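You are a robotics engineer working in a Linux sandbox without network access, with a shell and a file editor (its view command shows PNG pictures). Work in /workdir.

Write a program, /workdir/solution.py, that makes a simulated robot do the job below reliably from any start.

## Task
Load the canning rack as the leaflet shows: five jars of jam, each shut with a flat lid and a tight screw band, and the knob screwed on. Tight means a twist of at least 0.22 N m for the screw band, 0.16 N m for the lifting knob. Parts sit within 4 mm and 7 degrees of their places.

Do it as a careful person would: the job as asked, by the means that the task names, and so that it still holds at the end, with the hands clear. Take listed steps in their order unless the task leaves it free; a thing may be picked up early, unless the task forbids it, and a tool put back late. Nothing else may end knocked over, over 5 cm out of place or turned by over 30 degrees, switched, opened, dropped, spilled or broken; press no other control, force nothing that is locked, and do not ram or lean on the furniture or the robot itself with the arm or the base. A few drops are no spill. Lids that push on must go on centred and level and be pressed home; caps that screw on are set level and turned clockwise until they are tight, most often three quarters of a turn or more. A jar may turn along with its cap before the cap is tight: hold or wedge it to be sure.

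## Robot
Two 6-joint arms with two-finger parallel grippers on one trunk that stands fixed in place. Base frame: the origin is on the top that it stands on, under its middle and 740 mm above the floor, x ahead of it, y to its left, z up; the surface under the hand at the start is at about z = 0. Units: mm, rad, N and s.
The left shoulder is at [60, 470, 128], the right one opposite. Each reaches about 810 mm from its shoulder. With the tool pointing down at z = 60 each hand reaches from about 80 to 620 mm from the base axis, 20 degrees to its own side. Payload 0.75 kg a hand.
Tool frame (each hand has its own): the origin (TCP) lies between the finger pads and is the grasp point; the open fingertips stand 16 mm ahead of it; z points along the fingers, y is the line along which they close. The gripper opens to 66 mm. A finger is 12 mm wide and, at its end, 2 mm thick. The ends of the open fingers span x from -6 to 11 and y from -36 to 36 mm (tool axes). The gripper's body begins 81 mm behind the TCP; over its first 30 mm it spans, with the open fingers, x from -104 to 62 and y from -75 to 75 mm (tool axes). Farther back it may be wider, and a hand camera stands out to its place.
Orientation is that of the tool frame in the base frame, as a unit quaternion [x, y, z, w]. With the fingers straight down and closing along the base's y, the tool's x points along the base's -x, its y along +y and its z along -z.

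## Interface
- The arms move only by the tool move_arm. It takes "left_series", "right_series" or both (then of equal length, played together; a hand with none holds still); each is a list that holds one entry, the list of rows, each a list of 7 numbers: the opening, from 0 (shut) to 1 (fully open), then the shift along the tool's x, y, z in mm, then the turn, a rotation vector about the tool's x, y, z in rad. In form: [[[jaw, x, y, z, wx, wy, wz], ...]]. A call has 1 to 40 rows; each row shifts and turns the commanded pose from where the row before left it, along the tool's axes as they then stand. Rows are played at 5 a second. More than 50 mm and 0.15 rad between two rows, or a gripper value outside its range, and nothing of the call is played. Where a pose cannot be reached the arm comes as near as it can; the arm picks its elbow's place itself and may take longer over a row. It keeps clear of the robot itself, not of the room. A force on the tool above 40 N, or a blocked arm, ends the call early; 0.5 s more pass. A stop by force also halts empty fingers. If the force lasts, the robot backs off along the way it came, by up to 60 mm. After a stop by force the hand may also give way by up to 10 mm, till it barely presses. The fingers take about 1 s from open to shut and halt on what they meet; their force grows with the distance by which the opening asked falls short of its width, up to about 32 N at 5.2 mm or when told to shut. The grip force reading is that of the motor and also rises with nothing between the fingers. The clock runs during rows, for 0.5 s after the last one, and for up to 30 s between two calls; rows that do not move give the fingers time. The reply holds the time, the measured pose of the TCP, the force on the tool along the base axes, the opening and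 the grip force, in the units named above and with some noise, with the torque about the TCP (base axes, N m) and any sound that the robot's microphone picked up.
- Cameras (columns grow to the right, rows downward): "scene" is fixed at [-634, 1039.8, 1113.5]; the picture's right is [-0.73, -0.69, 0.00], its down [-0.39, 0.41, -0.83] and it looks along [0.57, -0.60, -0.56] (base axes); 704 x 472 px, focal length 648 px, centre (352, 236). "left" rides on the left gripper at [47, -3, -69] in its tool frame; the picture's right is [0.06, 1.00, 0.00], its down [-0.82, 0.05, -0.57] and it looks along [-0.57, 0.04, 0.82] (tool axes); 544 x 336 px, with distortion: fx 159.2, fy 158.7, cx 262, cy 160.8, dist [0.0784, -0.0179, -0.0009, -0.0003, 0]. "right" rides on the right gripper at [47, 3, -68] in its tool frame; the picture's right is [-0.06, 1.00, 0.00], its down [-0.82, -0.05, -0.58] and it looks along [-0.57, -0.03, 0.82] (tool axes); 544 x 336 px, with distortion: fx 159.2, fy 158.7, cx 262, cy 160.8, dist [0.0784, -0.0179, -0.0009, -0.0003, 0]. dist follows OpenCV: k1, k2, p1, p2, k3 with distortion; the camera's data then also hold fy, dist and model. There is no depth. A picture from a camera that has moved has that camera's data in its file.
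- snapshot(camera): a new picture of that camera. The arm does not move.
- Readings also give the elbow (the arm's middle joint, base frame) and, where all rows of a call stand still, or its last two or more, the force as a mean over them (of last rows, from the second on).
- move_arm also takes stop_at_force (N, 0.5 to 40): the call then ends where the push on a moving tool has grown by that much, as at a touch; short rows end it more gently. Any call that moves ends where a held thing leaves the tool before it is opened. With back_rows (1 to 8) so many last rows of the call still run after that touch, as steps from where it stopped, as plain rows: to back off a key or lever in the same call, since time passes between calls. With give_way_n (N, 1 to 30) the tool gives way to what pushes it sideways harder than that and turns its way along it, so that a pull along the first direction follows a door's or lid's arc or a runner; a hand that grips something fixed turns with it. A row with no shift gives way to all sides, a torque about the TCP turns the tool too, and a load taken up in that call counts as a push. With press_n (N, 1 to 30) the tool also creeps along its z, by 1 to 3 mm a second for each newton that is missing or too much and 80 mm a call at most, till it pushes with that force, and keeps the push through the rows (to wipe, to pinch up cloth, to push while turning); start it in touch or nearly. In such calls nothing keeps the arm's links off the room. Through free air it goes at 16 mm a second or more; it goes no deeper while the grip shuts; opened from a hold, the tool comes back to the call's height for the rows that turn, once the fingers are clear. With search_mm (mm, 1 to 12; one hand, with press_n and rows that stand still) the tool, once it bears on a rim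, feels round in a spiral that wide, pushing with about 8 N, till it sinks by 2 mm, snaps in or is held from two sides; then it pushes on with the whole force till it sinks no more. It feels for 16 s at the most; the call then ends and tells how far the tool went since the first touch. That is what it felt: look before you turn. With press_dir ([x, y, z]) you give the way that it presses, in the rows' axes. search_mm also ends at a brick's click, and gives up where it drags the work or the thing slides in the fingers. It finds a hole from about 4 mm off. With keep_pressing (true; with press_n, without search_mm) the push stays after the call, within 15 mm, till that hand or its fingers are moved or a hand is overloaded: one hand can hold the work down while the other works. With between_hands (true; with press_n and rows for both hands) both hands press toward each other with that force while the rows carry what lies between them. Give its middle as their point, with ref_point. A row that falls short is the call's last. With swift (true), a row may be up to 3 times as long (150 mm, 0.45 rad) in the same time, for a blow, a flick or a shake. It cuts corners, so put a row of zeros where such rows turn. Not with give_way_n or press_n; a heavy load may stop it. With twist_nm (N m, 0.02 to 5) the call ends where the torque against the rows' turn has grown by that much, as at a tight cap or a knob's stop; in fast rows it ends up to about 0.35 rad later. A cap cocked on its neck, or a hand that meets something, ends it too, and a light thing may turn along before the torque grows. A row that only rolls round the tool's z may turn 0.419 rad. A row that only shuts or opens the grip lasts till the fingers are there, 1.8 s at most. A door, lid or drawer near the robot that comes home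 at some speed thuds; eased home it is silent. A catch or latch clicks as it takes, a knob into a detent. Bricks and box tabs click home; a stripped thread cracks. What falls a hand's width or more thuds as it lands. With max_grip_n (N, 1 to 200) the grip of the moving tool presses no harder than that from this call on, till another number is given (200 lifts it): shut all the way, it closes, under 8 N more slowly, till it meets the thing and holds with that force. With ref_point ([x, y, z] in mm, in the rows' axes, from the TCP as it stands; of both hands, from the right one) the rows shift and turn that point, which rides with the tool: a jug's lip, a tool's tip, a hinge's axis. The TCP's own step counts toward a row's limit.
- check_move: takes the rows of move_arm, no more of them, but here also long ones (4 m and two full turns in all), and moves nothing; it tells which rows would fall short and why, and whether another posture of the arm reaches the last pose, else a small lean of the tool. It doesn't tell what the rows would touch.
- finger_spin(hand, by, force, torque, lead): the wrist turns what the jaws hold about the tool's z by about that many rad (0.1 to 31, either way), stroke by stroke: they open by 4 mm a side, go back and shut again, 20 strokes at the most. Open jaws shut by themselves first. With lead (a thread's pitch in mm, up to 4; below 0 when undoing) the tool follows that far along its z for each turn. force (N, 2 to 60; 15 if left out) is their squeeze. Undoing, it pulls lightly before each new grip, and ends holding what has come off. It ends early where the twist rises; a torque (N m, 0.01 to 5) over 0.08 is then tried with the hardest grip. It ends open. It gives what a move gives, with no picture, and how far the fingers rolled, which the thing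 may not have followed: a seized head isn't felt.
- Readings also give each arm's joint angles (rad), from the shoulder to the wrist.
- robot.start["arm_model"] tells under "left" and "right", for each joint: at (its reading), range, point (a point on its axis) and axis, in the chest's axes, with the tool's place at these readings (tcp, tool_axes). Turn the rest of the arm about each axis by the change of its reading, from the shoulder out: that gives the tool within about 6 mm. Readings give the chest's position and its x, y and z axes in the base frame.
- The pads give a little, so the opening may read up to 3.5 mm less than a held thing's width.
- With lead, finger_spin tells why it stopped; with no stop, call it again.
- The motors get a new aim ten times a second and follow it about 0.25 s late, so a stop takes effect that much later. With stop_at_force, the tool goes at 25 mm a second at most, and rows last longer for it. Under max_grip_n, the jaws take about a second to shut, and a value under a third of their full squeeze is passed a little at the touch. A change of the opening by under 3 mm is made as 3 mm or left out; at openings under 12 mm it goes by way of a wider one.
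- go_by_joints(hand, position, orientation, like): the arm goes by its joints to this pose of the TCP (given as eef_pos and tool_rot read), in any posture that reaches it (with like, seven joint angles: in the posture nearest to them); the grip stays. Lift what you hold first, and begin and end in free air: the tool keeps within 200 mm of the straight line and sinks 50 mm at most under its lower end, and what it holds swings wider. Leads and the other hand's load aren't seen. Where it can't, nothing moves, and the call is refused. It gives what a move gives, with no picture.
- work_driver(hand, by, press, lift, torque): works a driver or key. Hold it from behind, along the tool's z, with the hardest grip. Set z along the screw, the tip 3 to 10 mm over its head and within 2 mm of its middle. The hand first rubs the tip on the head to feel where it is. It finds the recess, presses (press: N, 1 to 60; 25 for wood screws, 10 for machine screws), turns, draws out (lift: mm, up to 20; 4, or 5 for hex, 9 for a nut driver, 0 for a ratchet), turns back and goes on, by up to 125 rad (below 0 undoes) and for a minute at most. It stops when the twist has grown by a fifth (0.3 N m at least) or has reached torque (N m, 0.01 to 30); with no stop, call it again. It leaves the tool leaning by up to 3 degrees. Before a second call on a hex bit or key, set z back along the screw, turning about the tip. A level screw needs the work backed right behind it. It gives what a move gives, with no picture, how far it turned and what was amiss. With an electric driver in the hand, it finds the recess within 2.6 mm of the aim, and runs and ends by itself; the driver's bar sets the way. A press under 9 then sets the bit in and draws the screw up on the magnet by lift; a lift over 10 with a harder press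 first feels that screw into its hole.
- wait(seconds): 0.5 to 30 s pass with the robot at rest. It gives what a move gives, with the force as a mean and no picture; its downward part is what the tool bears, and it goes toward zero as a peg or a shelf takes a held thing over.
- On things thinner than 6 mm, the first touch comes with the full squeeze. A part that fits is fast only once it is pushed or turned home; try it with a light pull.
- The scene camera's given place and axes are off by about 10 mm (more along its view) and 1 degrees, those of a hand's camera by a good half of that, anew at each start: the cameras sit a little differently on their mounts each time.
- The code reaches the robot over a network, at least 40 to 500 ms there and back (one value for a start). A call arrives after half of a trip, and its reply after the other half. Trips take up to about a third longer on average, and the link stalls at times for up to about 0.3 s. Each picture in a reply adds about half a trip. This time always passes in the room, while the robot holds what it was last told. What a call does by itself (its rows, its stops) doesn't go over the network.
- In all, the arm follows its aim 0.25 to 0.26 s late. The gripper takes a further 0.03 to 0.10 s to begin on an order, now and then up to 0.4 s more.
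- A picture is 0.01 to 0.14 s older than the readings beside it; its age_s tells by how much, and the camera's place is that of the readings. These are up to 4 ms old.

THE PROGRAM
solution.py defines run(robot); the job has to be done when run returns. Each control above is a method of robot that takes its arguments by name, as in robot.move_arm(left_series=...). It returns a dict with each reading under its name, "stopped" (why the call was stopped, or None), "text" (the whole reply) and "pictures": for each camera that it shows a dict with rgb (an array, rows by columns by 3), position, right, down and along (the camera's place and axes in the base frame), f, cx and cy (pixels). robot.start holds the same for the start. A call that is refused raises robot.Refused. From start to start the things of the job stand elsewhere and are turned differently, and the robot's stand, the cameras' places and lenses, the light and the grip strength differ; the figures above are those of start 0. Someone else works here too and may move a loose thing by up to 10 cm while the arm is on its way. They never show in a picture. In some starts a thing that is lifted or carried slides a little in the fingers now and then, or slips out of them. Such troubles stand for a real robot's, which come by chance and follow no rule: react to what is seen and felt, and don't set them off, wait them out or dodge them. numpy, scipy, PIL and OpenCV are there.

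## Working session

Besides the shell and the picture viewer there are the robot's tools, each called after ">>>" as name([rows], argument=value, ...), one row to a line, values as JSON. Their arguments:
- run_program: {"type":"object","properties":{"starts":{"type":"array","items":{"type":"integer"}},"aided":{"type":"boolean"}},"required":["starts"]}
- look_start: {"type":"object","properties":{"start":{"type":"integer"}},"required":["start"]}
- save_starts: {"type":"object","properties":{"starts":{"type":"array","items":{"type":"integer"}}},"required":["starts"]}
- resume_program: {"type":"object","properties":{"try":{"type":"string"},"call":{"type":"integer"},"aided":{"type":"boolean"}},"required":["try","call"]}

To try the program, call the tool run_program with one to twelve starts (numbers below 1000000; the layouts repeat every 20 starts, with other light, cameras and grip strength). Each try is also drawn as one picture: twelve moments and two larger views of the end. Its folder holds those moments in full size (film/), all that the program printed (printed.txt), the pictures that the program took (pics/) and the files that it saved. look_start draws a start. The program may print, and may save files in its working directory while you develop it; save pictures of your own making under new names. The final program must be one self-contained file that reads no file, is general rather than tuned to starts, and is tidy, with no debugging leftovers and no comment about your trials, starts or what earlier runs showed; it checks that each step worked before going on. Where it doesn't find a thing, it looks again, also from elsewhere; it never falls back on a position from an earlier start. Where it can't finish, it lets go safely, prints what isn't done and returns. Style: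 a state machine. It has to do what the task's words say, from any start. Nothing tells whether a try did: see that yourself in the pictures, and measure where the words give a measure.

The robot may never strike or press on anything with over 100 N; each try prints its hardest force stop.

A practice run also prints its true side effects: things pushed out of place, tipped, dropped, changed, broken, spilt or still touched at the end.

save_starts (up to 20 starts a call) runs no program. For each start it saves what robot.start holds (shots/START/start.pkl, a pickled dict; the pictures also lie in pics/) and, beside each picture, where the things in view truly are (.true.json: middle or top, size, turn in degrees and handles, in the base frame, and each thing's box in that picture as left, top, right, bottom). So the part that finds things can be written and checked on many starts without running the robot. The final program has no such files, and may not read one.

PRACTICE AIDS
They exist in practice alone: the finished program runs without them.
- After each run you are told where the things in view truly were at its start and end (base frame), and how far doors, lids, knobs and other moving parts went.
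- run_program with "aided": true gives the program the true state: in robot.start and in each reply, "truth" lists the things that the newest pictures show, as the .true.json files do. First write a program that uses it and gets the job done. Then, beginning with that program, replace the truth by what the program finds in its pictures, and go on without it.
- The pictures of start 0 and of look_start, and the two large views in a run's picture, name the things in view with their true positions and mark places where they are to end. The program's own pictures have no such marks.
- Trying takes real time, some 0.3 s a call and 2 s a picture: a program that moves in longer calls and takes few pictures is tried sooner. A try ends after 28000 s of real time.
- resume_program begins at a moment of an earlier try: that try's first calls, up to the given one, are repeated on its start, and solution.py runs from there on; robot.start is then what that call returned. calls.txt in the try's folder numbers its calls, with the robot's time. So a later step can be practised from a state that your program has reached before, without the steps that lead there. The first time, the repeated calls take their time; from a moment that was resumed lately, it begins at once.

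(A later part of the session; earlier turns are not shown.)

```bash
cd /workdir && cat dev/p5_hand.py dev/p4_things.py
```

```text
# ---------------------------------------------------------------- a hand with its camera

OFFSET_SPREAD = np.radians([1.3, 0.5, 0.5, 3.0, 2.2, 2.5])


def box(*spans):
    return np.stack(np.meshgrid(*[np.linspace(a, b, int(np.ceil((b - a) / 12)) + 1) for a, b in spans]), -1).reshape(-1, 3)


def gripper_points(width):
    """Points of the gripper in the tool frame: fingers, rail, bracket, camera and wrist."""
    fingers = [(x, side * (width / 2 + y), 16 - h) for h in range(0, 97, 6) for side in (1, -1)
               for x in np.linspace(max(-2.3 - 0.365 * h, -28), min(7.5 + 0.2 * h, 20), 3 + h // 16)
               for y in (0.1 * h, min(2 + 0.44 * h, 34))]
    return np.vstack([fingers, box((-28, 22), (-75, 75), (-108, -81)), box((-106, -20), (-25, 25), (-140, -94)),
                      box((30, 62), (-16, 16), (-88, -57)), box((-28, 28), (-35, 35), (-230, -108))])


class Hand(Arm):
    """An arm with its camera, and the pose in the tool frame of what it holds."""

    def __init__(self, robot, side):
        super().__init__(robot, side)
        self.nominal = inv(self.tool) @ camera_pose(robot.start["pictures"][side])
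        self.mount, self.cast = self.nominal, np.zeros(2)
        self.kind = self.held = self.sureness = None

    def look(self):
        return View(self.robot.snapshot(camera=self.side)["pictures"][self.side], self.pose, self.mount, self.width, self.cast)

    def bearing(self, point):
        return heading_of(point - self.shoulder)

    def within_reach(self, pose):
        """The pose, with the fingers leant from or toward the shoulder as far as the reach needs; or None."""
        axis = np.cross(level(self.bearing(pose[:3, 3])), UP)
        for lean in (0, 0.06, -0.06, 0.12, -0.12, 0.2, -0.2, 0.3, -0.3, 0.4, -0.4, 0.5, -0.5, 0.65):
            leant = nudged(pose, np.r_[0, 0, 0, lean * axis])
            if self.posture(leant) is not None:
                return leant
        return None

    def above(self, pose, height):
        """The pose at this height, within reach."""
        high = self.within_reach(raised(pose, height - pose[2, 3]))
        if high is None:
            raise Trouble(f"the {self.side} arm can't get above {np.round(pose[:3, 3])}")
        return high

    def rise(self, height):
        if self.pose[2, 3] < height - 12:
            self.move(self.above(self.pose, height), settle=0)

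    def fly(self, pose, height):
        """Up to the height, across, and down to the pose if that is lower."""
        self.rise(height)
        self.travel(self.above(pose, max(height, pose[2, 3])))
        if pose[2, 3] < height - 1:
            self.move(pose)

    def carry(self, pose, obstacles, floor):
        """Takes what it holds to the pose or above it: gently, and no higher than the floor and the obstacles on the way ask.

        An obstacle is (x, y, radius, top).
        """
        gap = difference(pose, self.pose)
        way = [self.pose, *self.way_to(pose, int(max(np.linalg.norm(gap[:3]) / 13, np.linalg.norm(gap[3:]) / 0.1)) + 1)]
        foot = np.vstack([share * self.kind.width * RADIAL[::6] for share in (0.5, 0.2)]) - self.kind.height * UP
        points, needs = np.vstack([gripper_points(self.width), apply(self.held, foot)]), []
        for stop in way:
            places = apply(stop, points)
            near = np.linalg.norm(places[:, None, :2] - obstacles[:, :2], axis=2) < obstacles[:, 2] + 10
            tops = np.maximum(np.where(near, obstacles[:, 3], 0).max(1), floor)
            needs.append(stop[2, 3] + (tops + 12 - places[:, 2]).max())
        needs[0], needs[-1] = max(needs[0], self.pose[2, 3]), max(needs[-1], pose[2, 3])
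        heights = [max(need - 0.8 * apart(stop, other) for need, other in zip(needs, way)) for stop in way]
        print('    carry', np.round(heights[::3]), heights[-1] - pose[2, 3])  #dbg
        self.move(*(self.above(stop, height) for stop, height in zip(way, heights)), step=24)

    def line_up(self, pose, point, height, axis=UP):
        """Brings the tool over the pose, so that one of its points stands this far up the axis from its place."""
        place = apply(pose, point)
        goal = self.solve(pose, self.q + self.offsets)
        if goal is None:
            raise Trouble(f"the {self.side} arm can't reach {np.round(place)}")
        start = self.forward(self.inched(goal, point, place + (height + 10) * axis))[0]
        self.move(start, step=20, settle=3)
        if apart(self.pose, start) > 3:
            self.move(start)
        for more in (4.5, 2.5, 1.2, 0):
            off = apply(self.pose, point) - place
            if off @ axis < height - 0.5 or (more < 4 and np.linalg.norm(np.cross(off, axis)) < 0.45):
                break
            self.inch(point, place + min(height + more, off @ axis - 0.8) * axis)
            print('      inch', apply(self.pose, point) - place - (height + more) * axis)  #dbg

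    def lower(self, pose, point, entry, beyond):
        """Down to a pose whose last stretch is a fit, and a little beyond, pressing lightly; gives the height that is left."""
        self.line_up(pose, point, entry + 2.5)
        place = apply(pose, point)
        for height in np.linspace(entry, -beyond, int(np.clip((entry + beyond) / 3.4, 1, 3)) + 1)[1:]:
            self.inch(point, place + height * UP, free=False)
            left = apply(self.pose, point) - place
            print('      down', '%.1f' % height, left, self.reply[self.side + '_contact_force'])  #dbg
            if left[2] > height + 2.2:
                break
        return left[2]

    def grip(self, width, force=200):
        """Shuts the fingers on a thing of this width."""
        self.set_jaw(0, max_grip_n=force)
        if not -6 < self.width - width < 3:
            raise Trouble(f"the {self.side} fingers shut to {self.width:.0f} mm on a thing of {width:.0f} mm")

    def wring(self, twist, step):
        """Twists what the fingers grip, step by step, until it bears this torque about the upright; tells whether it does.

        Where the fingers slip before that, several readings of three quarters of it will do.
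        """
        shares = []
        for _ in range(12):
            if not self.play(self.roll(step, step / 2 + 1e-6)):
                break
            about_upright = self.reply[self.side + "_moment"][2]
            print('      twist %.2f %.2f' % (self.twist, about_upright))  #dbg
            shares.append(min(self.twist, about_upright / 0.75) / twist)
            if shares[-1] > 1 or self.twist > 1.5 * twist:
                return True
        return sum(share > 0.75 for share in shares) >= 3

    def take(self, kind, thing, force):
        """Shuts the fingers on the thing at this pose."""
        self.grip(kind.width, force)
        self.kind, self.held, self.sureness = kind, inv(self.pose) @ thing, 0.6
        self.held[1, 3] = 0

    def let_go(self):
        """Eases the arm and opens the fingers."""
        rows = self.bear(0) + self.still(1)
        self.jaw, self.kind = 1.0, None
        self.play(rows + self.still(3))

    def holds(self):
        return self.kind is not None and 0.45 * self.kind.width < self.width < self.kind.width + 5

    def check_hold(self, view):
        """Measures how the thing sits in the fingers and leaves it out of the view; tells whether it shows clearly."""
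        if not self.holds():
            raise Trouble(f"the {self.kind.name} slipped out of the fingers")
        own = copy(view)
        own.tool = np.eye(4)
        down = -self.held[:3, 2] * min(1.0, self.kind.height / 40)
        held, quality = fit_thing(self.kind, [own], self.held, [1.5, 0.5, 1.5, 0.015, 0.06])
        if quality < 0.75:
            fits = [fit_thing(self.kind, [own], shifted(self.held, slide * down), [4, 0.5, 4, 0.03, 0.2]) for slide in (0, 8, 16)]
            better = max(fits, key=lambda f: f[1])
            held, quality = better if better[1] > quality + 0.1 else (held, quality)
        print('    held', held[:3, 3].round(1), held[:3, 2], '%.2f' % quality, 'was', self.held[:3, 3].round(1), self.held[:3, 2], self.width)  #dbg
        slid = np.linalg.norm(difference(held, self.held) * [1, 1, 0.7, 25, 25, 0]) > 2.5
        if quality > (0.6 if slid else self.sureness):
            self.held, self.sureness = held, quality
        view.hide(view.tool @ self.held, self.kind.width / 2 + 2, self.kind.height)
        return quality > 0.55


def find_offsets(hands, sightings):
    """Sets the arms' joint offsets from (hand, joint readings, rack in the tool frame) of a rack at rest.

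    Gives the rack's pose and the hands of the sightings that agree with it.
    """
    roughs = [hand.forward(q)[0] @ seen for hand, q, seen in sightings]
    rough = min(roughs, key=lambda r: sum(angle(r[:3, 0], other[:3, 0]) for other in roughs))
    start = frame(rot(UP * heading_of(rough[:3, 0])), rough[:3, 3] * [1, 1, 0])

    def rack(x):
        return nudged(start, np.r_[x[12:14], 0, 0, 0, x[14]])

    def misfit(x):
        offsets = dict(zip(hands, x[:12].reshape(2, 6)))
        return np.concatenate([difference(hand.forward(q + offsets[hand])[0] @ seen, rack(x)) * [1, 1, 1, 250, 250, 250]
                               for hand, q, seen in sightings])

    x = np.zeros(15)
    for scale in (20, 3, 0.5):
        x = fit(misfit, x, np.r_[OFFSET_SPREAD, OFFSET_SPREAD, 60, 60, 0.3], scale)
    for hand, offsets in zip(hands, x[:12].reshape(2, 6)):
        hand.offsets = offsets
    print("    misfit", np.abs(misfit(x)).reshape(-1, 6).max(1))  #dbg
    return rack(x), [s[0] for s, errors in zip(sightings, misfit(x).reshape(-1, 6)) if np.abs(errors).max() < 3.5]

# ---------------------------------------------------------------- jars, lids, bands and the knob

RADIAL = np.array([level(a) for a in np.linspace(0, 2 * np.pi, 72, endpoint=False)])
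OPPONENT = np.array([[0.17, 1.0, 0.35], [0.17, -1.0, 0.35], [0.17, 0.0, -0.7]])
MAT_TOP = 8.0
FAR_SIDE = 540.0  # beyond it stand the leaflet, with its pictures of the things, and maybe a wall


class Kind:
    """A round thing. Its pose has the origin in the middle of its top and z up its axis.

    Each ring of its outline is (radius, height, side, inner, tint). Side 1 is the arc toward the
    camera and -1 the far one; an inner ring is seen against what lies inside it; tint is 1 where the
    kind's colour is on the thing's own side of the ring and -1 where it is on the other.
    """

    def __init__(self, name, width, height, top, slant, colour, face, rings):
        self.name, self.width, self.height, self.top, self.slant = name, width, height, top, slant
        self.colour, self.face, self.rings = colour, face, np.array(rings, float)

    def outline(self, view, pose):
        """Points of the outline that the view shows, their pixels, the way into the thing and their tints."""
        eye = apply(inv(pose), view.eye)
        radius, height, side, inner, _ = self.rings.T[:, :, None]
        points = radius[..., None] * RADIAL + height[..., None] * UP
        sight = unit(eye - points)
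        shown = (sight * RADIAL).sum(2) * side > 0.03
        for k in np.flatnonzero(inner):
            passing = points + sight * ((height[k] - height) / sight[..., 2])[..., None]
            blocked = (inner > 0) & (np.hypot(passing[..., 0], passing[..., 1]) > radius[k] - 0.3)
            blocked[k] = False
            shown &= ~blocked
        ring, place = np.nonzero(shown)
        points, inward = points[shown], RADIAL[place] * (2 * inner[ring] - 1)
        uv = view.project(points, pose)
        normals = unit(view.project(points + np.cross(UP, inward), pose) - uv)[:, ::-1] * [1, -1]
        normals *= np.sign(((view.project(points + inward, pose) - uv) * normals).sum(1))[:, None]
        clear = view.shows(uv - 3 * normals) & view.shows(uv)
        return points[clear], uv[clear], normals[clear], self.rings[ring[clear], 4]


JAR = Kind("jar", 55, 66, 72, 0.17, "glossy jam", (0, 17), [(21.5, -8.9, -1, 1, -1), (20.9, 0, 1, 1, -1), (24.4, 0.2, -1, 0, 0)])
LID = Kind("lid", 50, 5, 19, 0.05, "steel", (0, 23), [(25.05, 0, -1, 0, 1), (25.1, -0.5, 1, 0, 1)])
BAND = Kind("band", 57, 15, 21, 0.15, "gold", (21, 28), [(28.6, -0.5, -1, 0, 1), (20.5, -0.5, 1, 1, 1), (28.1, -15.8, 1, 0, 1)])
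KNOB = Kind("knob", 32, 26, 26, 0.05, "black", (0, 14), [(15.7, -2.2, -1, 0, 1), (15.7, -13.6, 1, 0, 1)])
LYING = 1.71  # the tilt of a knob that rests on the rim of its head
KNOB_PARTS = [np.vstack([radius * RADIAL[::3] + height * UP for radius, height in rings])
              for rings in ([(13.5, 0), (15.5, -2), (15.5, -12), (8, -17)], [(8, -17), (8, -26)])]


def colour_edges(view, uv, normals, reach):
    """Where the colour first leaves the background's, along each normal; and whether it does so clearly."""
    for span, softness in ((reach, 12.0), (1.0, 1e3)):
        places, steps = across(uv, normals, span)
        colours = sample(view.rgb, places) @ OPPONENT
        gap = np.linalg.norm(colours - colours[:, :3].mean(1, keepdims=True), axis=2)
        offsets, rise = steepest(gap * softness / (gap + softness), steps, span)
        uv = uv + offsets[:, None] * normals
    return uv, rise > 3.0


def search_outline(kind, views, guess, spread):
    """The nudge of the guess, out of many random ones, that lays the outline on the strongest edges."""
    draws, middle, scatter = np.random.default_rng(0), np.zeros(6), np.diag(spread ** 2)
    for gap in (4.0, 3.0, 2.5, 2.0, 1.5):
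        tries = draws.multivariate_normal(middle, scatter, 250)
        turns = Rotation.from_rotvec(tries[:, 3:]).as_matrix() @ guess[:3, :3]
        scores = -0.004 * ((tries / spread) ** 2).sum(1)
        for view in views:
            points, _, normals, tints = kind.outline(view, nudged(guess, middle))
            uv = view.project(points @ turns.transpose(0, 2, 1) + (guess[:3, 3] + tries[:, :3])[:, None])
            within, without = uv + gap * normals, uv - gap * normals
            contrast = np.linalg.norm((sample(view.rgb, within) - sample(view.rgb, without)) @ OPPONENT, axis=2)
            colour = view.colours[kind.colour]
            marks = contrast / (contrast + 20) + 0.5 * tints * (sample(colour, within) - sample(colour, without))
            scores += marks.sum(1) / max(len(points), 20) / len(views)
        best = tries[np.argsort(-scores)[:20]]
        middle, scatter = best.mean(0), 1.5 * np.cov(best.T) + np.diag((0.04 * spread) ** 2)
    return middle


def fit_thing(kind, views, guess, spread, search=True):
    """The pose near the guess that fits the outline in these views, and the share of the outline that bears it out."""
    spread = np.r_[spread, 1e-6]
    x = search_outline(kind, views, guess, spread) if search else np.zeros(6)

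    def misfit(x):
        pose = nudged(guess, x)
        return np.concatenate([((view.project(points, pose) - uv) * normals).sum(1) for view, points, uv, normals in edges])

    for reach in (3, 2, 1.5):
        edges, count = [], 0
        for view in views:
            points, uv, normals, _ = kind.outline(view, nudged(guess, x))
            uv, clear = colour_edges(view, uv, normals, reach)
            edges.append((view, points[clear], uv[clear], normals[clear]))
            count += len(points)
        if count < 25:
            return guess, 0.0
        x = fit(misfit, x, spread, 0.25 * reach, 3)
    return nudged(guess, x), float((np.abs(misfit(x)) < 0.7).sum() / max(count, 45))


def fit_standing(kind, view, guess, spread, slant):
    """Fits a thing that may stand tilted. One view can feign a tilt, so an upright fit goes first if it is as good."""
    straight = fit_thing(kind, [view], upright(guess), [spread, spread, spread, 0.02, 0.02])
    tilted = fit_thing(kind, [view], guess, [spread, spread, spread, slant, slant])
    return tilted if tilted[1] > straight[1] + 0.04 and angle(tilted[0][:3, 2], UP) < 0.55 else straight


def dark_edges(view, middle):
    """Seen from above round a place: cells whose sum over a shape is the length of its outline that is dark within."""
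    shade, seen, _ = view.plan(np.log(view.grey + 5), middle - 36, middle + 36, middle[2], 1.0)
    slopes = np.array(np.gradient(blur(shade, 1.2))) * seen
    slopes /= np.linalg.norm(slopes, axis=0) + 0.03
    return np.gradient(slopes[0], axis=0) + np.gradient(slopes[1], axis=1)


def fit_knob(views, middle):
    """The pose of the knob near a place, whichever way up it rests, and the share of its outline that shows there."""
    patches = [(view.eye, dark_edges(view, middle)) for view in views]

    def pose_of(x):
        axes = rot(x[3] * np.cross(UP, level(x[4])))
        return frame(axes, middle + x[:3] + 10 * axes[:, 2])

    def match(x):
        shares, pose = [], pose_of(x)
        for eye, edges in patches:
            shape = np.zeros(edges.shape, np.uint8)
            for part in KNOB_PARTS:
                rays = apply(pose, part) - eye
                cells = (eye + rays * (middle[2] - eye[2]) / rays[:, 2:] - middle + 36)[:, 1::-1]
                cv2.fillConvexPoly(shape, cv2.convexHull((16 * cells).astype(np.int32)), 1, shift=4)
            shares.append(edges[shape > 0].sum() / (3.8 * np.sqrt(shape.sum() + 50)))
        return np.mean(shares)

    draws, fits = np.random.default_rng(0), []
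    for tilt, way in [(0, 0), (np.pi, 0), *product((1.1, LYING), np.arange(0, 6, np.pi / 4))]:
        x, spread = np.array([0, 0, 0, tilt, way]), np.array([5, 5, 4 * (len(views) > 1), 0, 0.4])
        for width in np.geomspace(1, 0.1, 4 if len(views) == 1 else 24):
            x = max([x, *(x + width * spread * draws.normal(size=(30, 5)))], key=match)
        fits.append((pose_of(x), match(x) - 0.01 * tilt))
    return max(fits, key=lambda f: f[1])


def resting_knob(place, tilt, way):
    """The pose of the knob at rest on a place, with its top tilted toward a heading."""
    axes = rot(tilt * np.cross(UP, level(way)))
    return frame(axes, place - (np.vstack(KNOB_PARTS) @ axes[2]).min() * UP)


def disc(inside, outside, cell):
    steps = np.arange(-np.ceil(outside / cell), np.ceil(outside / cell) + 1) * cell
    radii = np.hypot(*np.meshgrid(steps, steps))
    kernel = ((radii >= inside) & (radii <= outside)).astype(np.float32)
    return kernel / kernel.sum()


def likely_places(kind, view, low, high, height):
    """Places at this height where a patch of the kind's colour and size shows, the best first."""
    colour, seen, points = view.plan(view.colours[kind.colour], np.subtract(low, 40), np.add(high, 40), height, 2.0)
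    seen = (seen & (np.linalg.norm((points - view.eye)[..., :2], axis=2) < 1.7 * (view.eye[2] - height))).astype(np.float32)

    def share(inside, outside):
        kernel = disc(inside, outside, 2.0)
        shown = cv2.filter2D(seen, -1, kernel, borderType=cv2.BORDER_CONSTANT)
        return cv2.filter2D(colour * seen, -1, kernel, borderType=cv2.BORDER_CONSTANT) / (shown + 0.02), shown

    inside, outside = kind.face
    score, shown = share(inside, outside)
    score = score - 0.8 * share(outside + 5, outside + 10)[0] - (0.3 * share(0, inside - 7)[0] if inside else 0)
    score = blur(np.where(shown > 0.7, score, 0), 1.0)
    peaks = (score == ndimage.maximum_filter(score, 11)) & (score > 0.3)
    places = points[peaks][np.argsort(-score[peaks])]
    return [p for p in places if (p[:2] > low).all() and (p[:2] < high).all()][:12]


def share_of(view, colour, pose, radii):
    """How much of these circles round the pose's origin has the colour, of what the view shows of them."""
    uv = view.project(RADIAL * np.reshape(radii, (-1, 1, 1)), pose).reshape(-1, 2)
    shown = view.shows(uv)
    return float(sample(view.colours[colour], uv)[shown].sum() / max(shown.sum(), 1))


def face_share(kind, view, pose):
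    inside, outside = kind.face
    return share_of(view, kind.colour, pose, np.linspace(inside + 1.5, outside - 3, 3))


def is_there(kind, view, pose, quality):
    """Tells whether a fit bears a thing out. Glare may take the colour of its face."""
    return pose[2, 3] > kind.height - 7 and (quality > 0.85 or (quality > 0.6 and face_share(kind, view, pose) > 0.3))


def find_things(kind, view, low, high, *guesses):
    """The things of a kind that the view shows at the guesses or in a stretch of the table: (pose, quality) each."""
    found, heights = [], [kind.top, kind.height] if kind is LID else [kind.top]  # a lid may have fallen off its stand
    places = [place for height in heights for place in likely_places(kind, view, low, high, height)]
    for place in places + [guess[:3, 3] for guess in guesses]:
        if any(np.linalg.norm(pose[:3, 3] - place) < 0.6 * kind.width for pose, _ in found):
            continue
        if kind is KNOB:
            pose, quality = fit_knob([view], place - 6 * UP)
            pose = frame(origin=[*apply(pose, -7 * UP)[:2], kind.top])
        else:
            pose, quality = fit_standing(kind, view, frame(origin=place), 4, kind.slant)
        if quality < 0.6 or not kind.height - 8 < pose[2, 3] < kind.top + 14 or (kind is not KNOB and face_share(kind, view, pose) < 0.4):
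            continue
        table = share_of(view, "table", frame(origin=pose[:3, 3]), kind.width / 2 + np.array([10, 18]))
        if table > (0.8 if pose[0, 3] > FAR_SIDE else 0.35) or (kind is KNOB and quality > 0.68 and pose[0, 3] < FAR_SIDE):
            found.append((pose, quality))
    return found
```

```bash
cd /workdir && cat dev/head.txt dev/p1_base.py dev/p2_arm.py
```

```text
"""Loads the canning rack: five jars, a flat lid and a tight screw band on each, and the lifting knob.

The hand cameras first give their own places on the hands and the errors of the joint readings. The right
hand then carries the empty rack to where both arms reach it. Each thing is found, measured from close by,
taken, measured again in the fingers, set in and checked by a picture. One hand holds each jar while the
other twists its band tight. Job is the state machine; a step that did not work is undone and tried anew.
"""
from collections import Counter, namedtuple
from copy import copy
from functools import cached_property
from itertools import product

import cv2
import numpy as np
from scipy import ndimage
from scipy.optimize import least_squares
from scipy.spatial import cKDTree
from scipy.spatial.transform import Rotation

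# ---------------------------------------------------------------- geometry (mm, rad)

UP = np.array([0.0, 0.0, 1.0])


def unit(v):
    v = np.asarray(v, float)
    return v / (np.linalg.norm(v, axis=-1, keepdims=True) + 1e-12)


def rot(v):
    """The rotation matrix of a rotation vector."""
    return cv2.Rodrigues(np.asarray(v, float).reshape(3, 1))[0]


def rotvec(m):
    return Rotation.from_matrix(m).as_rotvec()


def frame(rotation=None, origin=(0.0, 0.0, 0.0)):
    pose = np.eye(4)
    if rotation is not None:
        pose[:3, :3] = rotation
    pose[:3, 3] = origin
    return pose


def inv(pose):
    return frame(pose[:3, :3].T, -pose[:3, :3].T @ pose[:3, 3])


def apply(pose, points):
    return np.asarray(points, float) @ pose[:3, :3].T + pose[:3, 3]


def shifted(pose, by):
    return frame(pose[:3, :3], pose[:3, 3] + by)


def raised(pose, by):
    return shifted(pose, UP * by)


def nudged(pose, x):
    """The pose shifted by x[:3] and turned about its own origin by x[3:], in the outer axes."""
    return frame(rot(x[3:]) @ pose[:3, :3], pose[:3, 3] + x[:3])


def difference(pose, other):
    """The x for which nudged(other, x) is pose."""
    return np.r_[pose[:3, 3] - other[:3, 3], rotvec(pose[:3, :3] @ other[:3, :3].T)]


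def swing(a, b):
    """The shortest rotation that takes direction a to direction b."""
    a, b = unit(a), unit(b)
    axis = np.cross(a, b)
    return rot(unit(axis) * np.arctan2(np.linalg.norm(axis), a @ b))


def angle(a, b):
    return float(np.arccos(np.clip(unit(a) @ unit(b), -1, 1)))


def apart(a, b):
    """The level distance between two poses."""
    return float(np.linalg.norm(a[:2, 3] - b[:2, 3]))


def upright(pose):
    return frame(swing(pose[:3, 2], UP) @ pose[:3, :3], pose[:3, 3])


def wrap(a):
    return (a + np.pi) % (2 * np.pi) - np.pi


def heading_of(v):
    return float(np.arctan2(v[1], v[0]))


def level(a):
    """The level unit vector of a heading."""
    return np.array([np.cos(a), np.sin(a), 0.0])


def hand_axes(heading, lean=0.0):
    """Tool axes with the fingers down, the camera facing the heading and the fingers leant toward it."""
    return rot(UP * heading) @ rot([0, -lean, 0]) @ np.diag([-1.0, 1.0, -1.0])


def reaching(axes, point, place):
    """The tool's pose with these axes that has its own point at the place."""
    return frame(axes, place - axes @ point)


class Trouble(Exception):
    """A step did not work."""

# ---------------------------------------------------------------- the arms

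JOINTS = [0, 1, 3, 4, 5, 6]
FULL_OPENING = 66.0
WEIGHTS = np.array([1, 1, 1, 200, 200, 200.0])
TRUST = np.array([0.004, 0.004, 0.004, 0.55, 0.55, 0.55])  # of the tool's readings, against those of the joints
STIFFNESS = np.array([43, 265, 227, 10.4, 37, 10.4])  # of the joints, N m per rad
FINE = [1, 3, 4]  # the shoulder, and the two joints that swing the fingers
ELBOW_ROOM = 45.0  # how far out beside its shoulder an elbow may go; there may be a wall


class Arm:
    """One arm. Poses are true ones: the joint readings plus offsets that the pictures give."""

    def __init__(self, robot, side):
        self.robot, self.side = robot, side
        model = robot.start["arm_model"][side]
        chest = np.array(robot.start["chest position"])
        self.rest = np.array(model["at"])[JOINTS]
        self.limits = np.array(model["range"])[JOINTS]
        self.pivots = np.array(model["point"])[JOINTS] + chest
        self.axes = unit(np.array(model["axis"])[JOINTS])
        self.tool = frame(rot(rotvec(np.array(model["tool_axes"]).T)), np.array(model["tcp"]) + chest)
        self.shoulder = self.pivots[1]
        self.roll_sign = np.sign(self.axes[5] @ self.tool[:3, 2])
        self.offsets = np.zeros(6)
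        self.jaw = 1.0
        self.read(robot.start)
        self.aim = self.q + self.lag(self.q).mean(0)

    # ---- kinematics

    def forward(self, q):
        """The tool's pose and Jacobian at these joint angles."""
        turn, shift = np.eye(3), np.zeros(3)
        axes, pivots = np.empty((6, 3)), np.empty((6, 3))
        for j in range(6):
            axes[j], pivots[j] = turn @ self.axes[j], turn @ self.pivots[j] + shift
            turn = turn @ rot(self.axes[j] * (q[j] - self.rest[j]))
            shift = pivots[j] - turn @ self.pivots[j]
        pose = frame(turn, shift) @ self.tool
        return pose, np.vstack([np.cross(axes, pose[:3, 3] - pivots).T, axes.T])

    def solve(self, pose, q):
        """The joint angles near q that give the pose, or None."""
        q = np.array(q, float)
        for _ in range(30):
            now, jacobian = self.forward(q)
            error = difference(pose, now) * WEIGHTS
            if np.linalg.norm(error) < 0.01:
                return q
            jacobian = jacobian * WEIGHTS[:, None]
            step = np.linalg.solve(jacobian.T @ jacobian + 4 * np.eye(6), jacobian.T @ error)
            q += step * min(1.0, 0.4 / (np.abs(step).max() + 1e-9))
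        return None

    def wrist(self, pose):
        """The wrist's place, from the shoulder."""
        return pose[:3, 3] - 200 * pose[:3, 2] - self.shoulder

    def elbow_out(self, q):
        """How far the elbow stands out beside the shoulder, where it leans back."""
        elbow = rot(self.axes[0] * (q[0] - self.rest[0])) @ rot(self.axes[1] * (q[1] - self.rest[1])) @ (self.pivots[2] - self.shoulder)
        return elbow[1] * np.sign(self.shoulder[1]) if elbow[0] < 0 else 0.0

    def allows(self, q, margin):
        return q is not None and bool((np.abs(q - self.offsets - self.limits.mean(1)) < np.ptp(self.limits, axis=1) / 2 - margin).all())

    def posture(self, pose, bend=1):
        """The elbow-up joint angles for a pose, with the wrist bent down (1) or up (-1); None if out of easy reach."""
        wrist = self.wrist(pose)
        if np.linalg.norm(wrist) > 590 or np.hypot(*wrist[:2]) < 135:
            return None
        q = self.rest * [0, 1, 1, 0, 1, 0]
        q[0] = self.axes[0, 2] * wrap(heading_of(wrist) - heading_of(self.wrist(self.forward(q)[0])))
        q = self.solve(frame(hand_axes(heading_of(wrist)), self.shoulder + wrist - 200 * UP), q)
        if q is None or self.elbow_out(q) > ELBOW_ROOM:
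            return None
        hanging, jacobian = self.forward(q)
        forearm = jacobian[3:, 3]
        was, now = unit(np.cross(forearm, hanging[:3, 2])), bend * unit(np.cross(forearm, pose[:3, 2]))
        q[3] += np.arctan2(np.cross(was, now) @ forearm, was @ now)
        q[4] = bend * angle(forearm, pose[:3, 2])
        q[5] = wrap(q[5] + self.roll_sign * difference(pose, self.forward(q)[0])[3:] @ pose[:3, 2])
        q = self.solve(pose, q)
        return q if self.allows(q, 0.08) else None

    def inched(self, q, point, place):
        """The joint angles that take a point of the tool to the place by the fine joints alone."""
        q = np.array(q)
        for _ in range(4):
            pose, jacobian = self.forward(q)
            slopes = jacobian[:3] + np.cross(jacobian[3:].T, pose[:3, :3] @ point).T
            q[FINE] += np.linalg.solve(slopes[:, FINE], place - apply(pose, point))
        return q

    def lag(self, q):
        """How far each joint's aim lies from the joint while it moves up (row 0) or down (row 1)."""
        far = np.hypot(*self.wrist(self.forward(q)[0])[:2]) - 238
        return 1e-3 * np.array([[2.3, -0.7 - 0.018 * far, -1.0, 3.3, 4.3, 2.5],
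                                [-2.3, -14.0 - 0.081 * far, -16.0, -3.3, -3.5, -2.5]])

    # ---- readings

    def read(self, reply):
        self.reply = reply
        q = np.array(reply[self.side + "_joint angles"])[JOINTS]
        told = frame(Rotation.from_quat(reply[self.side + "_tool_rot"]).as_matrix(), reply[self.side + "_eef_pos"])
        pose, jacobian = self.forward(q)
        weighted = jacobian.T * TRUST ** 2
        self.q = q + np.linalg.solve(weighted @ jacobian + np.eye(6), weighted @ difference(told, pose))
        self.width = float(reply[self.side + "_width"])
        self.twist = float(-told[:3, 2] @ reply[self.side + "_moment"])

    @property
    def pose(self):
        return self.forward(self.q + self.offsets)[0]

    # ---- rows

    def still(self, count):
        return [[self.jaw, 0, 0, 0, 0, 0, 0]] * count

    def steer(self, aim):
        """The rows that take the joints' aim there."""
        start, rows = self.forward(self.aim)[0], []
        gap = difference(self.forward(aim)[0], start)
        count = int(max(1, np.ceil(np.linalg.norm(gap[:3]) / 49), np.ceil(np.linalg.norm(gap[3:]) / 0.148)))
        for i in range(count):
            leg = inv(nudged(start, gap * i / count)) @ nudged(start, gap * (i + 1) / count)
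            rows.append([self.jaw, *leg[:3, 3], *rotvec(leg[:3, :3])])
        self.aim = aim
        return rows

    def roll(self, by, step=0.4):
        """The rows that turn the last joint alone, clockwise for the hand."""
        count = int(max(1, np.ceil(abs(by) / step)))
        self.aim = self.aim + [0, 0, 0, 0, 0, self.roll_sign * by]
        return [[self.jaw, 0, 0, 0, 0, 0, by / count]] * count

    def bear(self, weight):
        """The rows that make the tool, where it stands, press down with this force; 0 eases it."""
        yields = -self.forward(self.q + self.offsets)[1][2] * weight / 1000 / STIFFNESS
        up, down = self.lag(self.q)
        return self.steer(self.q + yields + (up + down) / 2 + np.clip(yields / 0.004, -1, 1) * (up - down) / 2)

    def play(self, rows, **options):
        """Plays the rows; tells whether the arm went all the way."""
        for first in range(0, len(rows), 40):
            series = [[[float(v) for v in row] for row in rows[first:first + 40]]]
            self.read(self.robot.move_arm(**{self.side + "_series": series}, **options))
            stopped = self.reply["stopped"] or "out of reach" in self.reply["text"]
            if stopped:
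                break
        if stopped or np.abs(self.aim - self.q).max() > 0.13:
            up, down = self.q + self.lag(self.q)
            self.aim = np.clip(self.q, down, up)
            return False
        return True

    def set_jaw(self, width, **options):
        self.jaw = float(np.clip(width / FULL_OPENING, 0, 1))
        self.play(self.still(3), **options)

    # ---- moves

    def track(self, poses, step):
        """Joint readings, one set a row, along straight lines through the poses."""
        q, here, track = self.q + self.offsets, self.pose, []
        room = max(ELBOW_ROOM + 6, self.elbow_out(q) + 1)
        for pose, stride in zip(poses, np.broadcast_to(step, len(poses))):
            gap = difference(pose, here)
            count = int(max(1, np.ceil(np.linalg.norm(gap[:3]) / stride), np.ceil(np.linalg.norm(gap[3:]) / 0.12)))
            for i in range(1, count + 1):
                q = self.solve(nudged(here, gap * i / count), q)
                if not self.allows(q, 0) or self.elbow_out(q) > room:
                    raise Trouble(f"the {self.side} arm can't reach {np.round(pose[:3, 3])}")
                track.append(q - self.offsets)
            here = pose
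        return track

    def follow(self, track, free=True, settle=2):
        """Through these joint readings, aiming each joint ahead by its sag and friction.

        In free air, what the joints then lag by corrects the aim, and a move that ends early is trouble.
        """
        rows, start, q, way = [], self.q, self.q, np.zeros(6)
        for goal in track:
            moves = np.abs(goal - q) > 5e-4
            way, q = np.where(moves, np.sign(goal - q), way), np.where(moves, goal, q)
            up, down = q + self.lag(q)
            rows += self.steer(np.where(way > 0, up, np.where(way < 0, down, np.clip(self.aim, down, up))))
        if not self.play(rows + self.still(settle)) and free:
            raise Trouble(f"the {self.side} arm stopped on its way: {self.reply['stopped'] or 'it fell short'}")
        if free and settle:
            up, down = self.q + self.lag(self.q)
            slid = (way != 0) & ((np.abs(self.q - start) > 8e-4) | ((q - self.q) * way > 0))
            self.aim = np.where(slid, self.aim + 0.85 * (np.where(way > 0, up, down) - self.aim), self.aim)

    def move(self, *poses, step=30.0, free=True, settle=2):
        """Along straight lines through the poses."""
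        self.follow(self.track(poses, step), free, settle)

    def inch(self, point, place, free=True):
        """Takes a point of the tool a short way down to the place. No big joint turns round, so friction spoils little."""
        start = apply(self.pose, point)
        shares = np.linspace(0, 1, int(np.linalg.norm(place - start) / 5) + 2)[1:]
        self.follow([self.inched(self.q + self.offsets, point, start + t * (place - start)) - self.offsets for t in shares], free)

    def way_to(self, pose, count):
        """So many poses on the way to a far one, by an even change of the joints."""
        start, goal = self.q + self.offsets, self.posture(pose)
        if goal is None:
            raise Trouble(f"the {self.side} arm can't reach {np.round(pose[:3, 3])}")
        return [self.forward(start + (goal - start) * t)[0] for t in np.linspace(0, 1, count + 1)[1:]]

    def travel(self, pose, step=45.0):
        """To a far pose in free air, at an even height."""
        way = self.way_to(pose, 8)
        for stop, height in zip(way, np.linspace(self.pose[2, 3], pose[2, 3], 9)[1:]):
            stop[2, 3] = height
        gaps = [difference(b, a) for a, b in zip([self.pose] + way, way)]
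        size = max(max(np.linalg.norm(g[:3]) / step, np.linalg.norm(g[3:]) / 0.12) for g in gaps)
        self.move(*(way if size > 0.6 else way[1::2] if size > 0.25 else way[-1:]), step=step)

    def swing_to(self, q):
        """By the joints to another posture, in free air."""
        if q is None:
            raise Trouble(f"the {self.side} arm has no posture for its next place")
        aim = q - self.offsets + self.lag(q).mean(0)
        pose = self.forward(aim)[0]
        self.read(self.robot.go_by_joints(hand=self.side, position=pose[:3, 3].tolist(), like=np.insert(aim, 2, 0).tolist(),
                                          orientation=Rotation.from_matrix(pose[:3, :3]).as_quat().tolist()))
        self.aim = aim
        if np.abs(aim - self.q).max() > 0.13:
            self.aim = self.q
            raise Trouble(f"the {self.side} arm didn't get into its posture")

    def settle_at(self, pose, within=0.7, step=15.0):
        """Moves to the pose and takes out what is left of the error."""
        for _ in range(3):
            self.move(pose, step=step)
            if np.linalg.norm(difference(pose, self.pose) * [1, 1, 0.6, 60, 60, 30]) < within:
                break
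```

```bash
cd /workdir && cp -r dev dev_backup10 2>/dev/null; mkdir -p dev/old10 && cp dev/p*.py dev/old10/ && rm -rf dev_backup10; cat dev/harness.py dev/drop.py dev/full.py dev/replay.py dev/dropsum.py; ls runs/ | tail -30; ls runs/027_start160 | head; df -h /workdir | tail -1
```

```text
"""dev only: runs a Job with checkpoints; resumes from a checkpoint"""
import sys,pickle,traceback,time,os,json; sys.path.insert(0,'/workdir/dev')
import core
from core import *
from rec import Recorder
np.set_printoptions(precision=2,suppress=True,linewidth=200)
KINDS={k.name:k for k in (JAR,LID,BAND,KNOB)}
class P(pickle.Pickler):
    def persistent_id(s,o):
        if isinstance(o,Recorder): return 'robot'
        if isinstance(o,Kind): return o.name
def save(job,state,robot):
    os.makedirs('ck',exist_ok=True); P(open('ck/%03d.pkl'%robot.n,'wb')).dump((job,state.__name__ if state else None))
def load(path,robot):
    class U(pickle.Unpickler):
        def persistent_load(s,i): return robot if i=='robot' else KINDS[i]
    job,name=U(open(path,'rb')).load()
    if robot is not None: robot.n=int(os.path.basename(path)[:-4])
    return job,name
def loop(job,state,robot,stop=None):
    try:
        while state:
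            save(job,state,robot); print('[%d] %s'%(robot.n,state.__name__),job.kind.name if job.kind else '',job.slots.index(job.slot) if job.slot in job.slots else '','t=%.0f'%max(h.reply['time'] for h in job.hands.values()),flush=True)
            if stop and stop(job,state): break
            robot.tag=state.__name__
            state=job.step(state)
        save(job,state,robot); print('[%d] end'%robot.n,[s.stage for s in job.slots],job.post.stage)
    except Exception: traceback.print_exc(file=sys.stdout)
    finally: robot.save()
"""dev only: full run in which things are let go mid-carry, to practise the recovery"""
import sys,os; sys.path.insert(0,'/workdir/dev')
from exp import *
def run(robot):
    robot=Recorder(robot); job=Job(robot)
    rng=np.random.default_rng(int(os.getcwd().split('start')[-1])); done=set(); follow=Arm.follow
    def leaky(self,track,free=True,settle=2):
        key=(job.kind and job.kind.name,id(job.slot))
        if robot.tag=='place' and self.kind in (JAR,LID,BAND) and key not in done and len(track)>=6 and apart(self.pose,job.rack)>110:
            done.add(key); k=int(rng.integers(1,int(.8*len(track))+1)); play=Arm.play
            def p(s,rows,**o):
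                Arm.play=play
                rows=[list(r) for r in rows[:-2]]; rows[-1][0]=1.0; rows+=[[1.0,0,0,0,0,0,0]]*2
                play(s,rows); play(s,[[1.0,0,0,0,0,0,0]]*2); return False
            name=self.kind.name; Arm.play=p
            try: follow(self,track[:k],free,settle)
            except Trouble: pass
            at=self.pose[:3,3]; self.rise(170); self.look(); near=[t for t in robot.truth if name in t['name'] and 'board' not in t['name']]
            print('DROP',name,k,len(track),at,[(t['centre'],t['tilt']) for t in near])
            raise Trouble('dropped')
        return follow(self,track,free,settle)
    Arm.follow=leaky
    def step(state):
        if state.__name__=='find' and job.tries[('find',sum(s.stage for s in job.slots+[job.post]))]>=3:
            print('SKIP',job.kind.name)
            if job.kind is JAR: return job.give_up
            job.slot.stage+=1; return job.plan
        return Job.step(job,state)
    job.step=step
    import harness; harness.save=lambda *a: None
    loop(job,job.fit_cameras,robot,stop=lambda j,s:s.__name__ in('run_down',)); print(' '*2600+'.')
import sys; sys.path.insert(0,'/workdir/dev')
from exp import *
def run(robot):
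    robot=Recorder(robot); job=Job(robot); loop(job,job.fit_cameras,robot); print(' '*2600+'.')
from exp import *
from rec import read_log
from sheet import sheet
import glob
def views(d,pred):
    """calibrated views of a run: (n, tag, View)"""
    d='/workdir/runs/'+d; job,_=load(sorted(glob.glob(d+'/ck/*.pkl'),key=lambda f:int(f.split('/')[-1][:-4]))[-1],None); out=[]
    for name,k,r in read_log(d)[1:]:
        if name=='snapshot':
            if pred(k):
                h=job.hands[k['camera']]; v=View(r['pictures'][h.side],h.pose,h.mount,h.width); v.raw=r['pictures'][h.side]['rgb']; v.n=k['n']; v.tag=k['tag']; v.truth=r.get('truth'); v.side=h.side; out.append(v)
        elif 'time' in r:
            for h in job.hands.values(): h.read(r)
    return job,out
def crop(v,centre,half,zoom,lines=(),gamma=.8,image=None):
    c=np.round(v.project(np.array(centre,float))).astype(int); M=np.array([[zoom,0,zoom*(half-c[0])+zoom/2-.5],[0,zoom,zoom*(half-c[1])+zoom/2-.5]],float)
    src=(255*(v.raw/255.)**gamma).astype('u1') if image is None else np.dstack([(255*image).astype('u1')]*3)
    im=cv2.warpAffine(src,M,(int(2*half*zoom),)*2,flags=cv2.INTER_CUBIC)
    for k,uv in enumerate(lines):
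        for p in (uv@M[:,:2].T+M[:,2]).round().astype(int): cv2.circle(im,tuple(int(t) for t in p),1,[(0,255,0),(0,255,255),(255,255,0),(255,0,255),(80,80,255),(255,255,255)][k%6],-1)
    return im
import sys,re,glob,ast,numpy as np
for d in sorted(glob.glob('/workdir/runs/%s_*'%sys.argv[1])):
    L=[l for l in open(d+'/printed.txt').read().splitlines() if not re.search('stops so far|hardest press|torque grew',l)]; print('==',d[-3:])
    for i,l in enumerate(L):
        if l.startswith('DROP'):
            m=re.match(r'DROP (\w+) (\d+) (\d+) \[(.*?)\] (.*)',l); p=np.array(m[4].split(),float); T=ast.literal_eval(m[5])
            T=[t for t in T if not (t[1]==0 and abs(t[0][2]-dict(lid=19,band=16,jar=41)[m[1]])<.6 and np.hypot(*(np.array(t[0][:2])-p[:2]))>25) and not(t[1]<3 and abs(t[0][2]-dict(lid=72,band=74,jar=-9)[m[1]])<1.1)]
            T.sort(key=lambda t:np.hypot(*(np.array(t[0][:2])-p[:2])))
            out=[]
            for k in L[i+2:]:
                if k.startswith(('DROP','SKIP')): out.append(k[:4]); break
                if re.match(r'[a-z_]+: ',k): out.append(k[:34])
                if 'inspect' in k and k.startswith('['): out.append('insp'); break
            print(i,m[1],m[2]+'/'+m[3],p.round(),[([round(v) for v in t[0]],round(t[1])) for t in T[:1]],' | '.join(dict.fromkeys(out)))
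024_start125
024_start126
024_start128
024_start129
024_start130
024_start133
024_start135
024_start136
025_start137
025_start138
025_start141
025_start142
026_start140
026_start147
026_start148
026_start150
026_start151
026_start152
026_start153
026_start154
026_start157
026_start158
026_start159
026_start162
027_start160
027_start163
027_start164
027_start165
027_start166
027_start167
calls.txt
film
film.png
pics
printed.txt
rec.stream
solution.py
/dev/vda        252G  9.4G   72G  12% /
```

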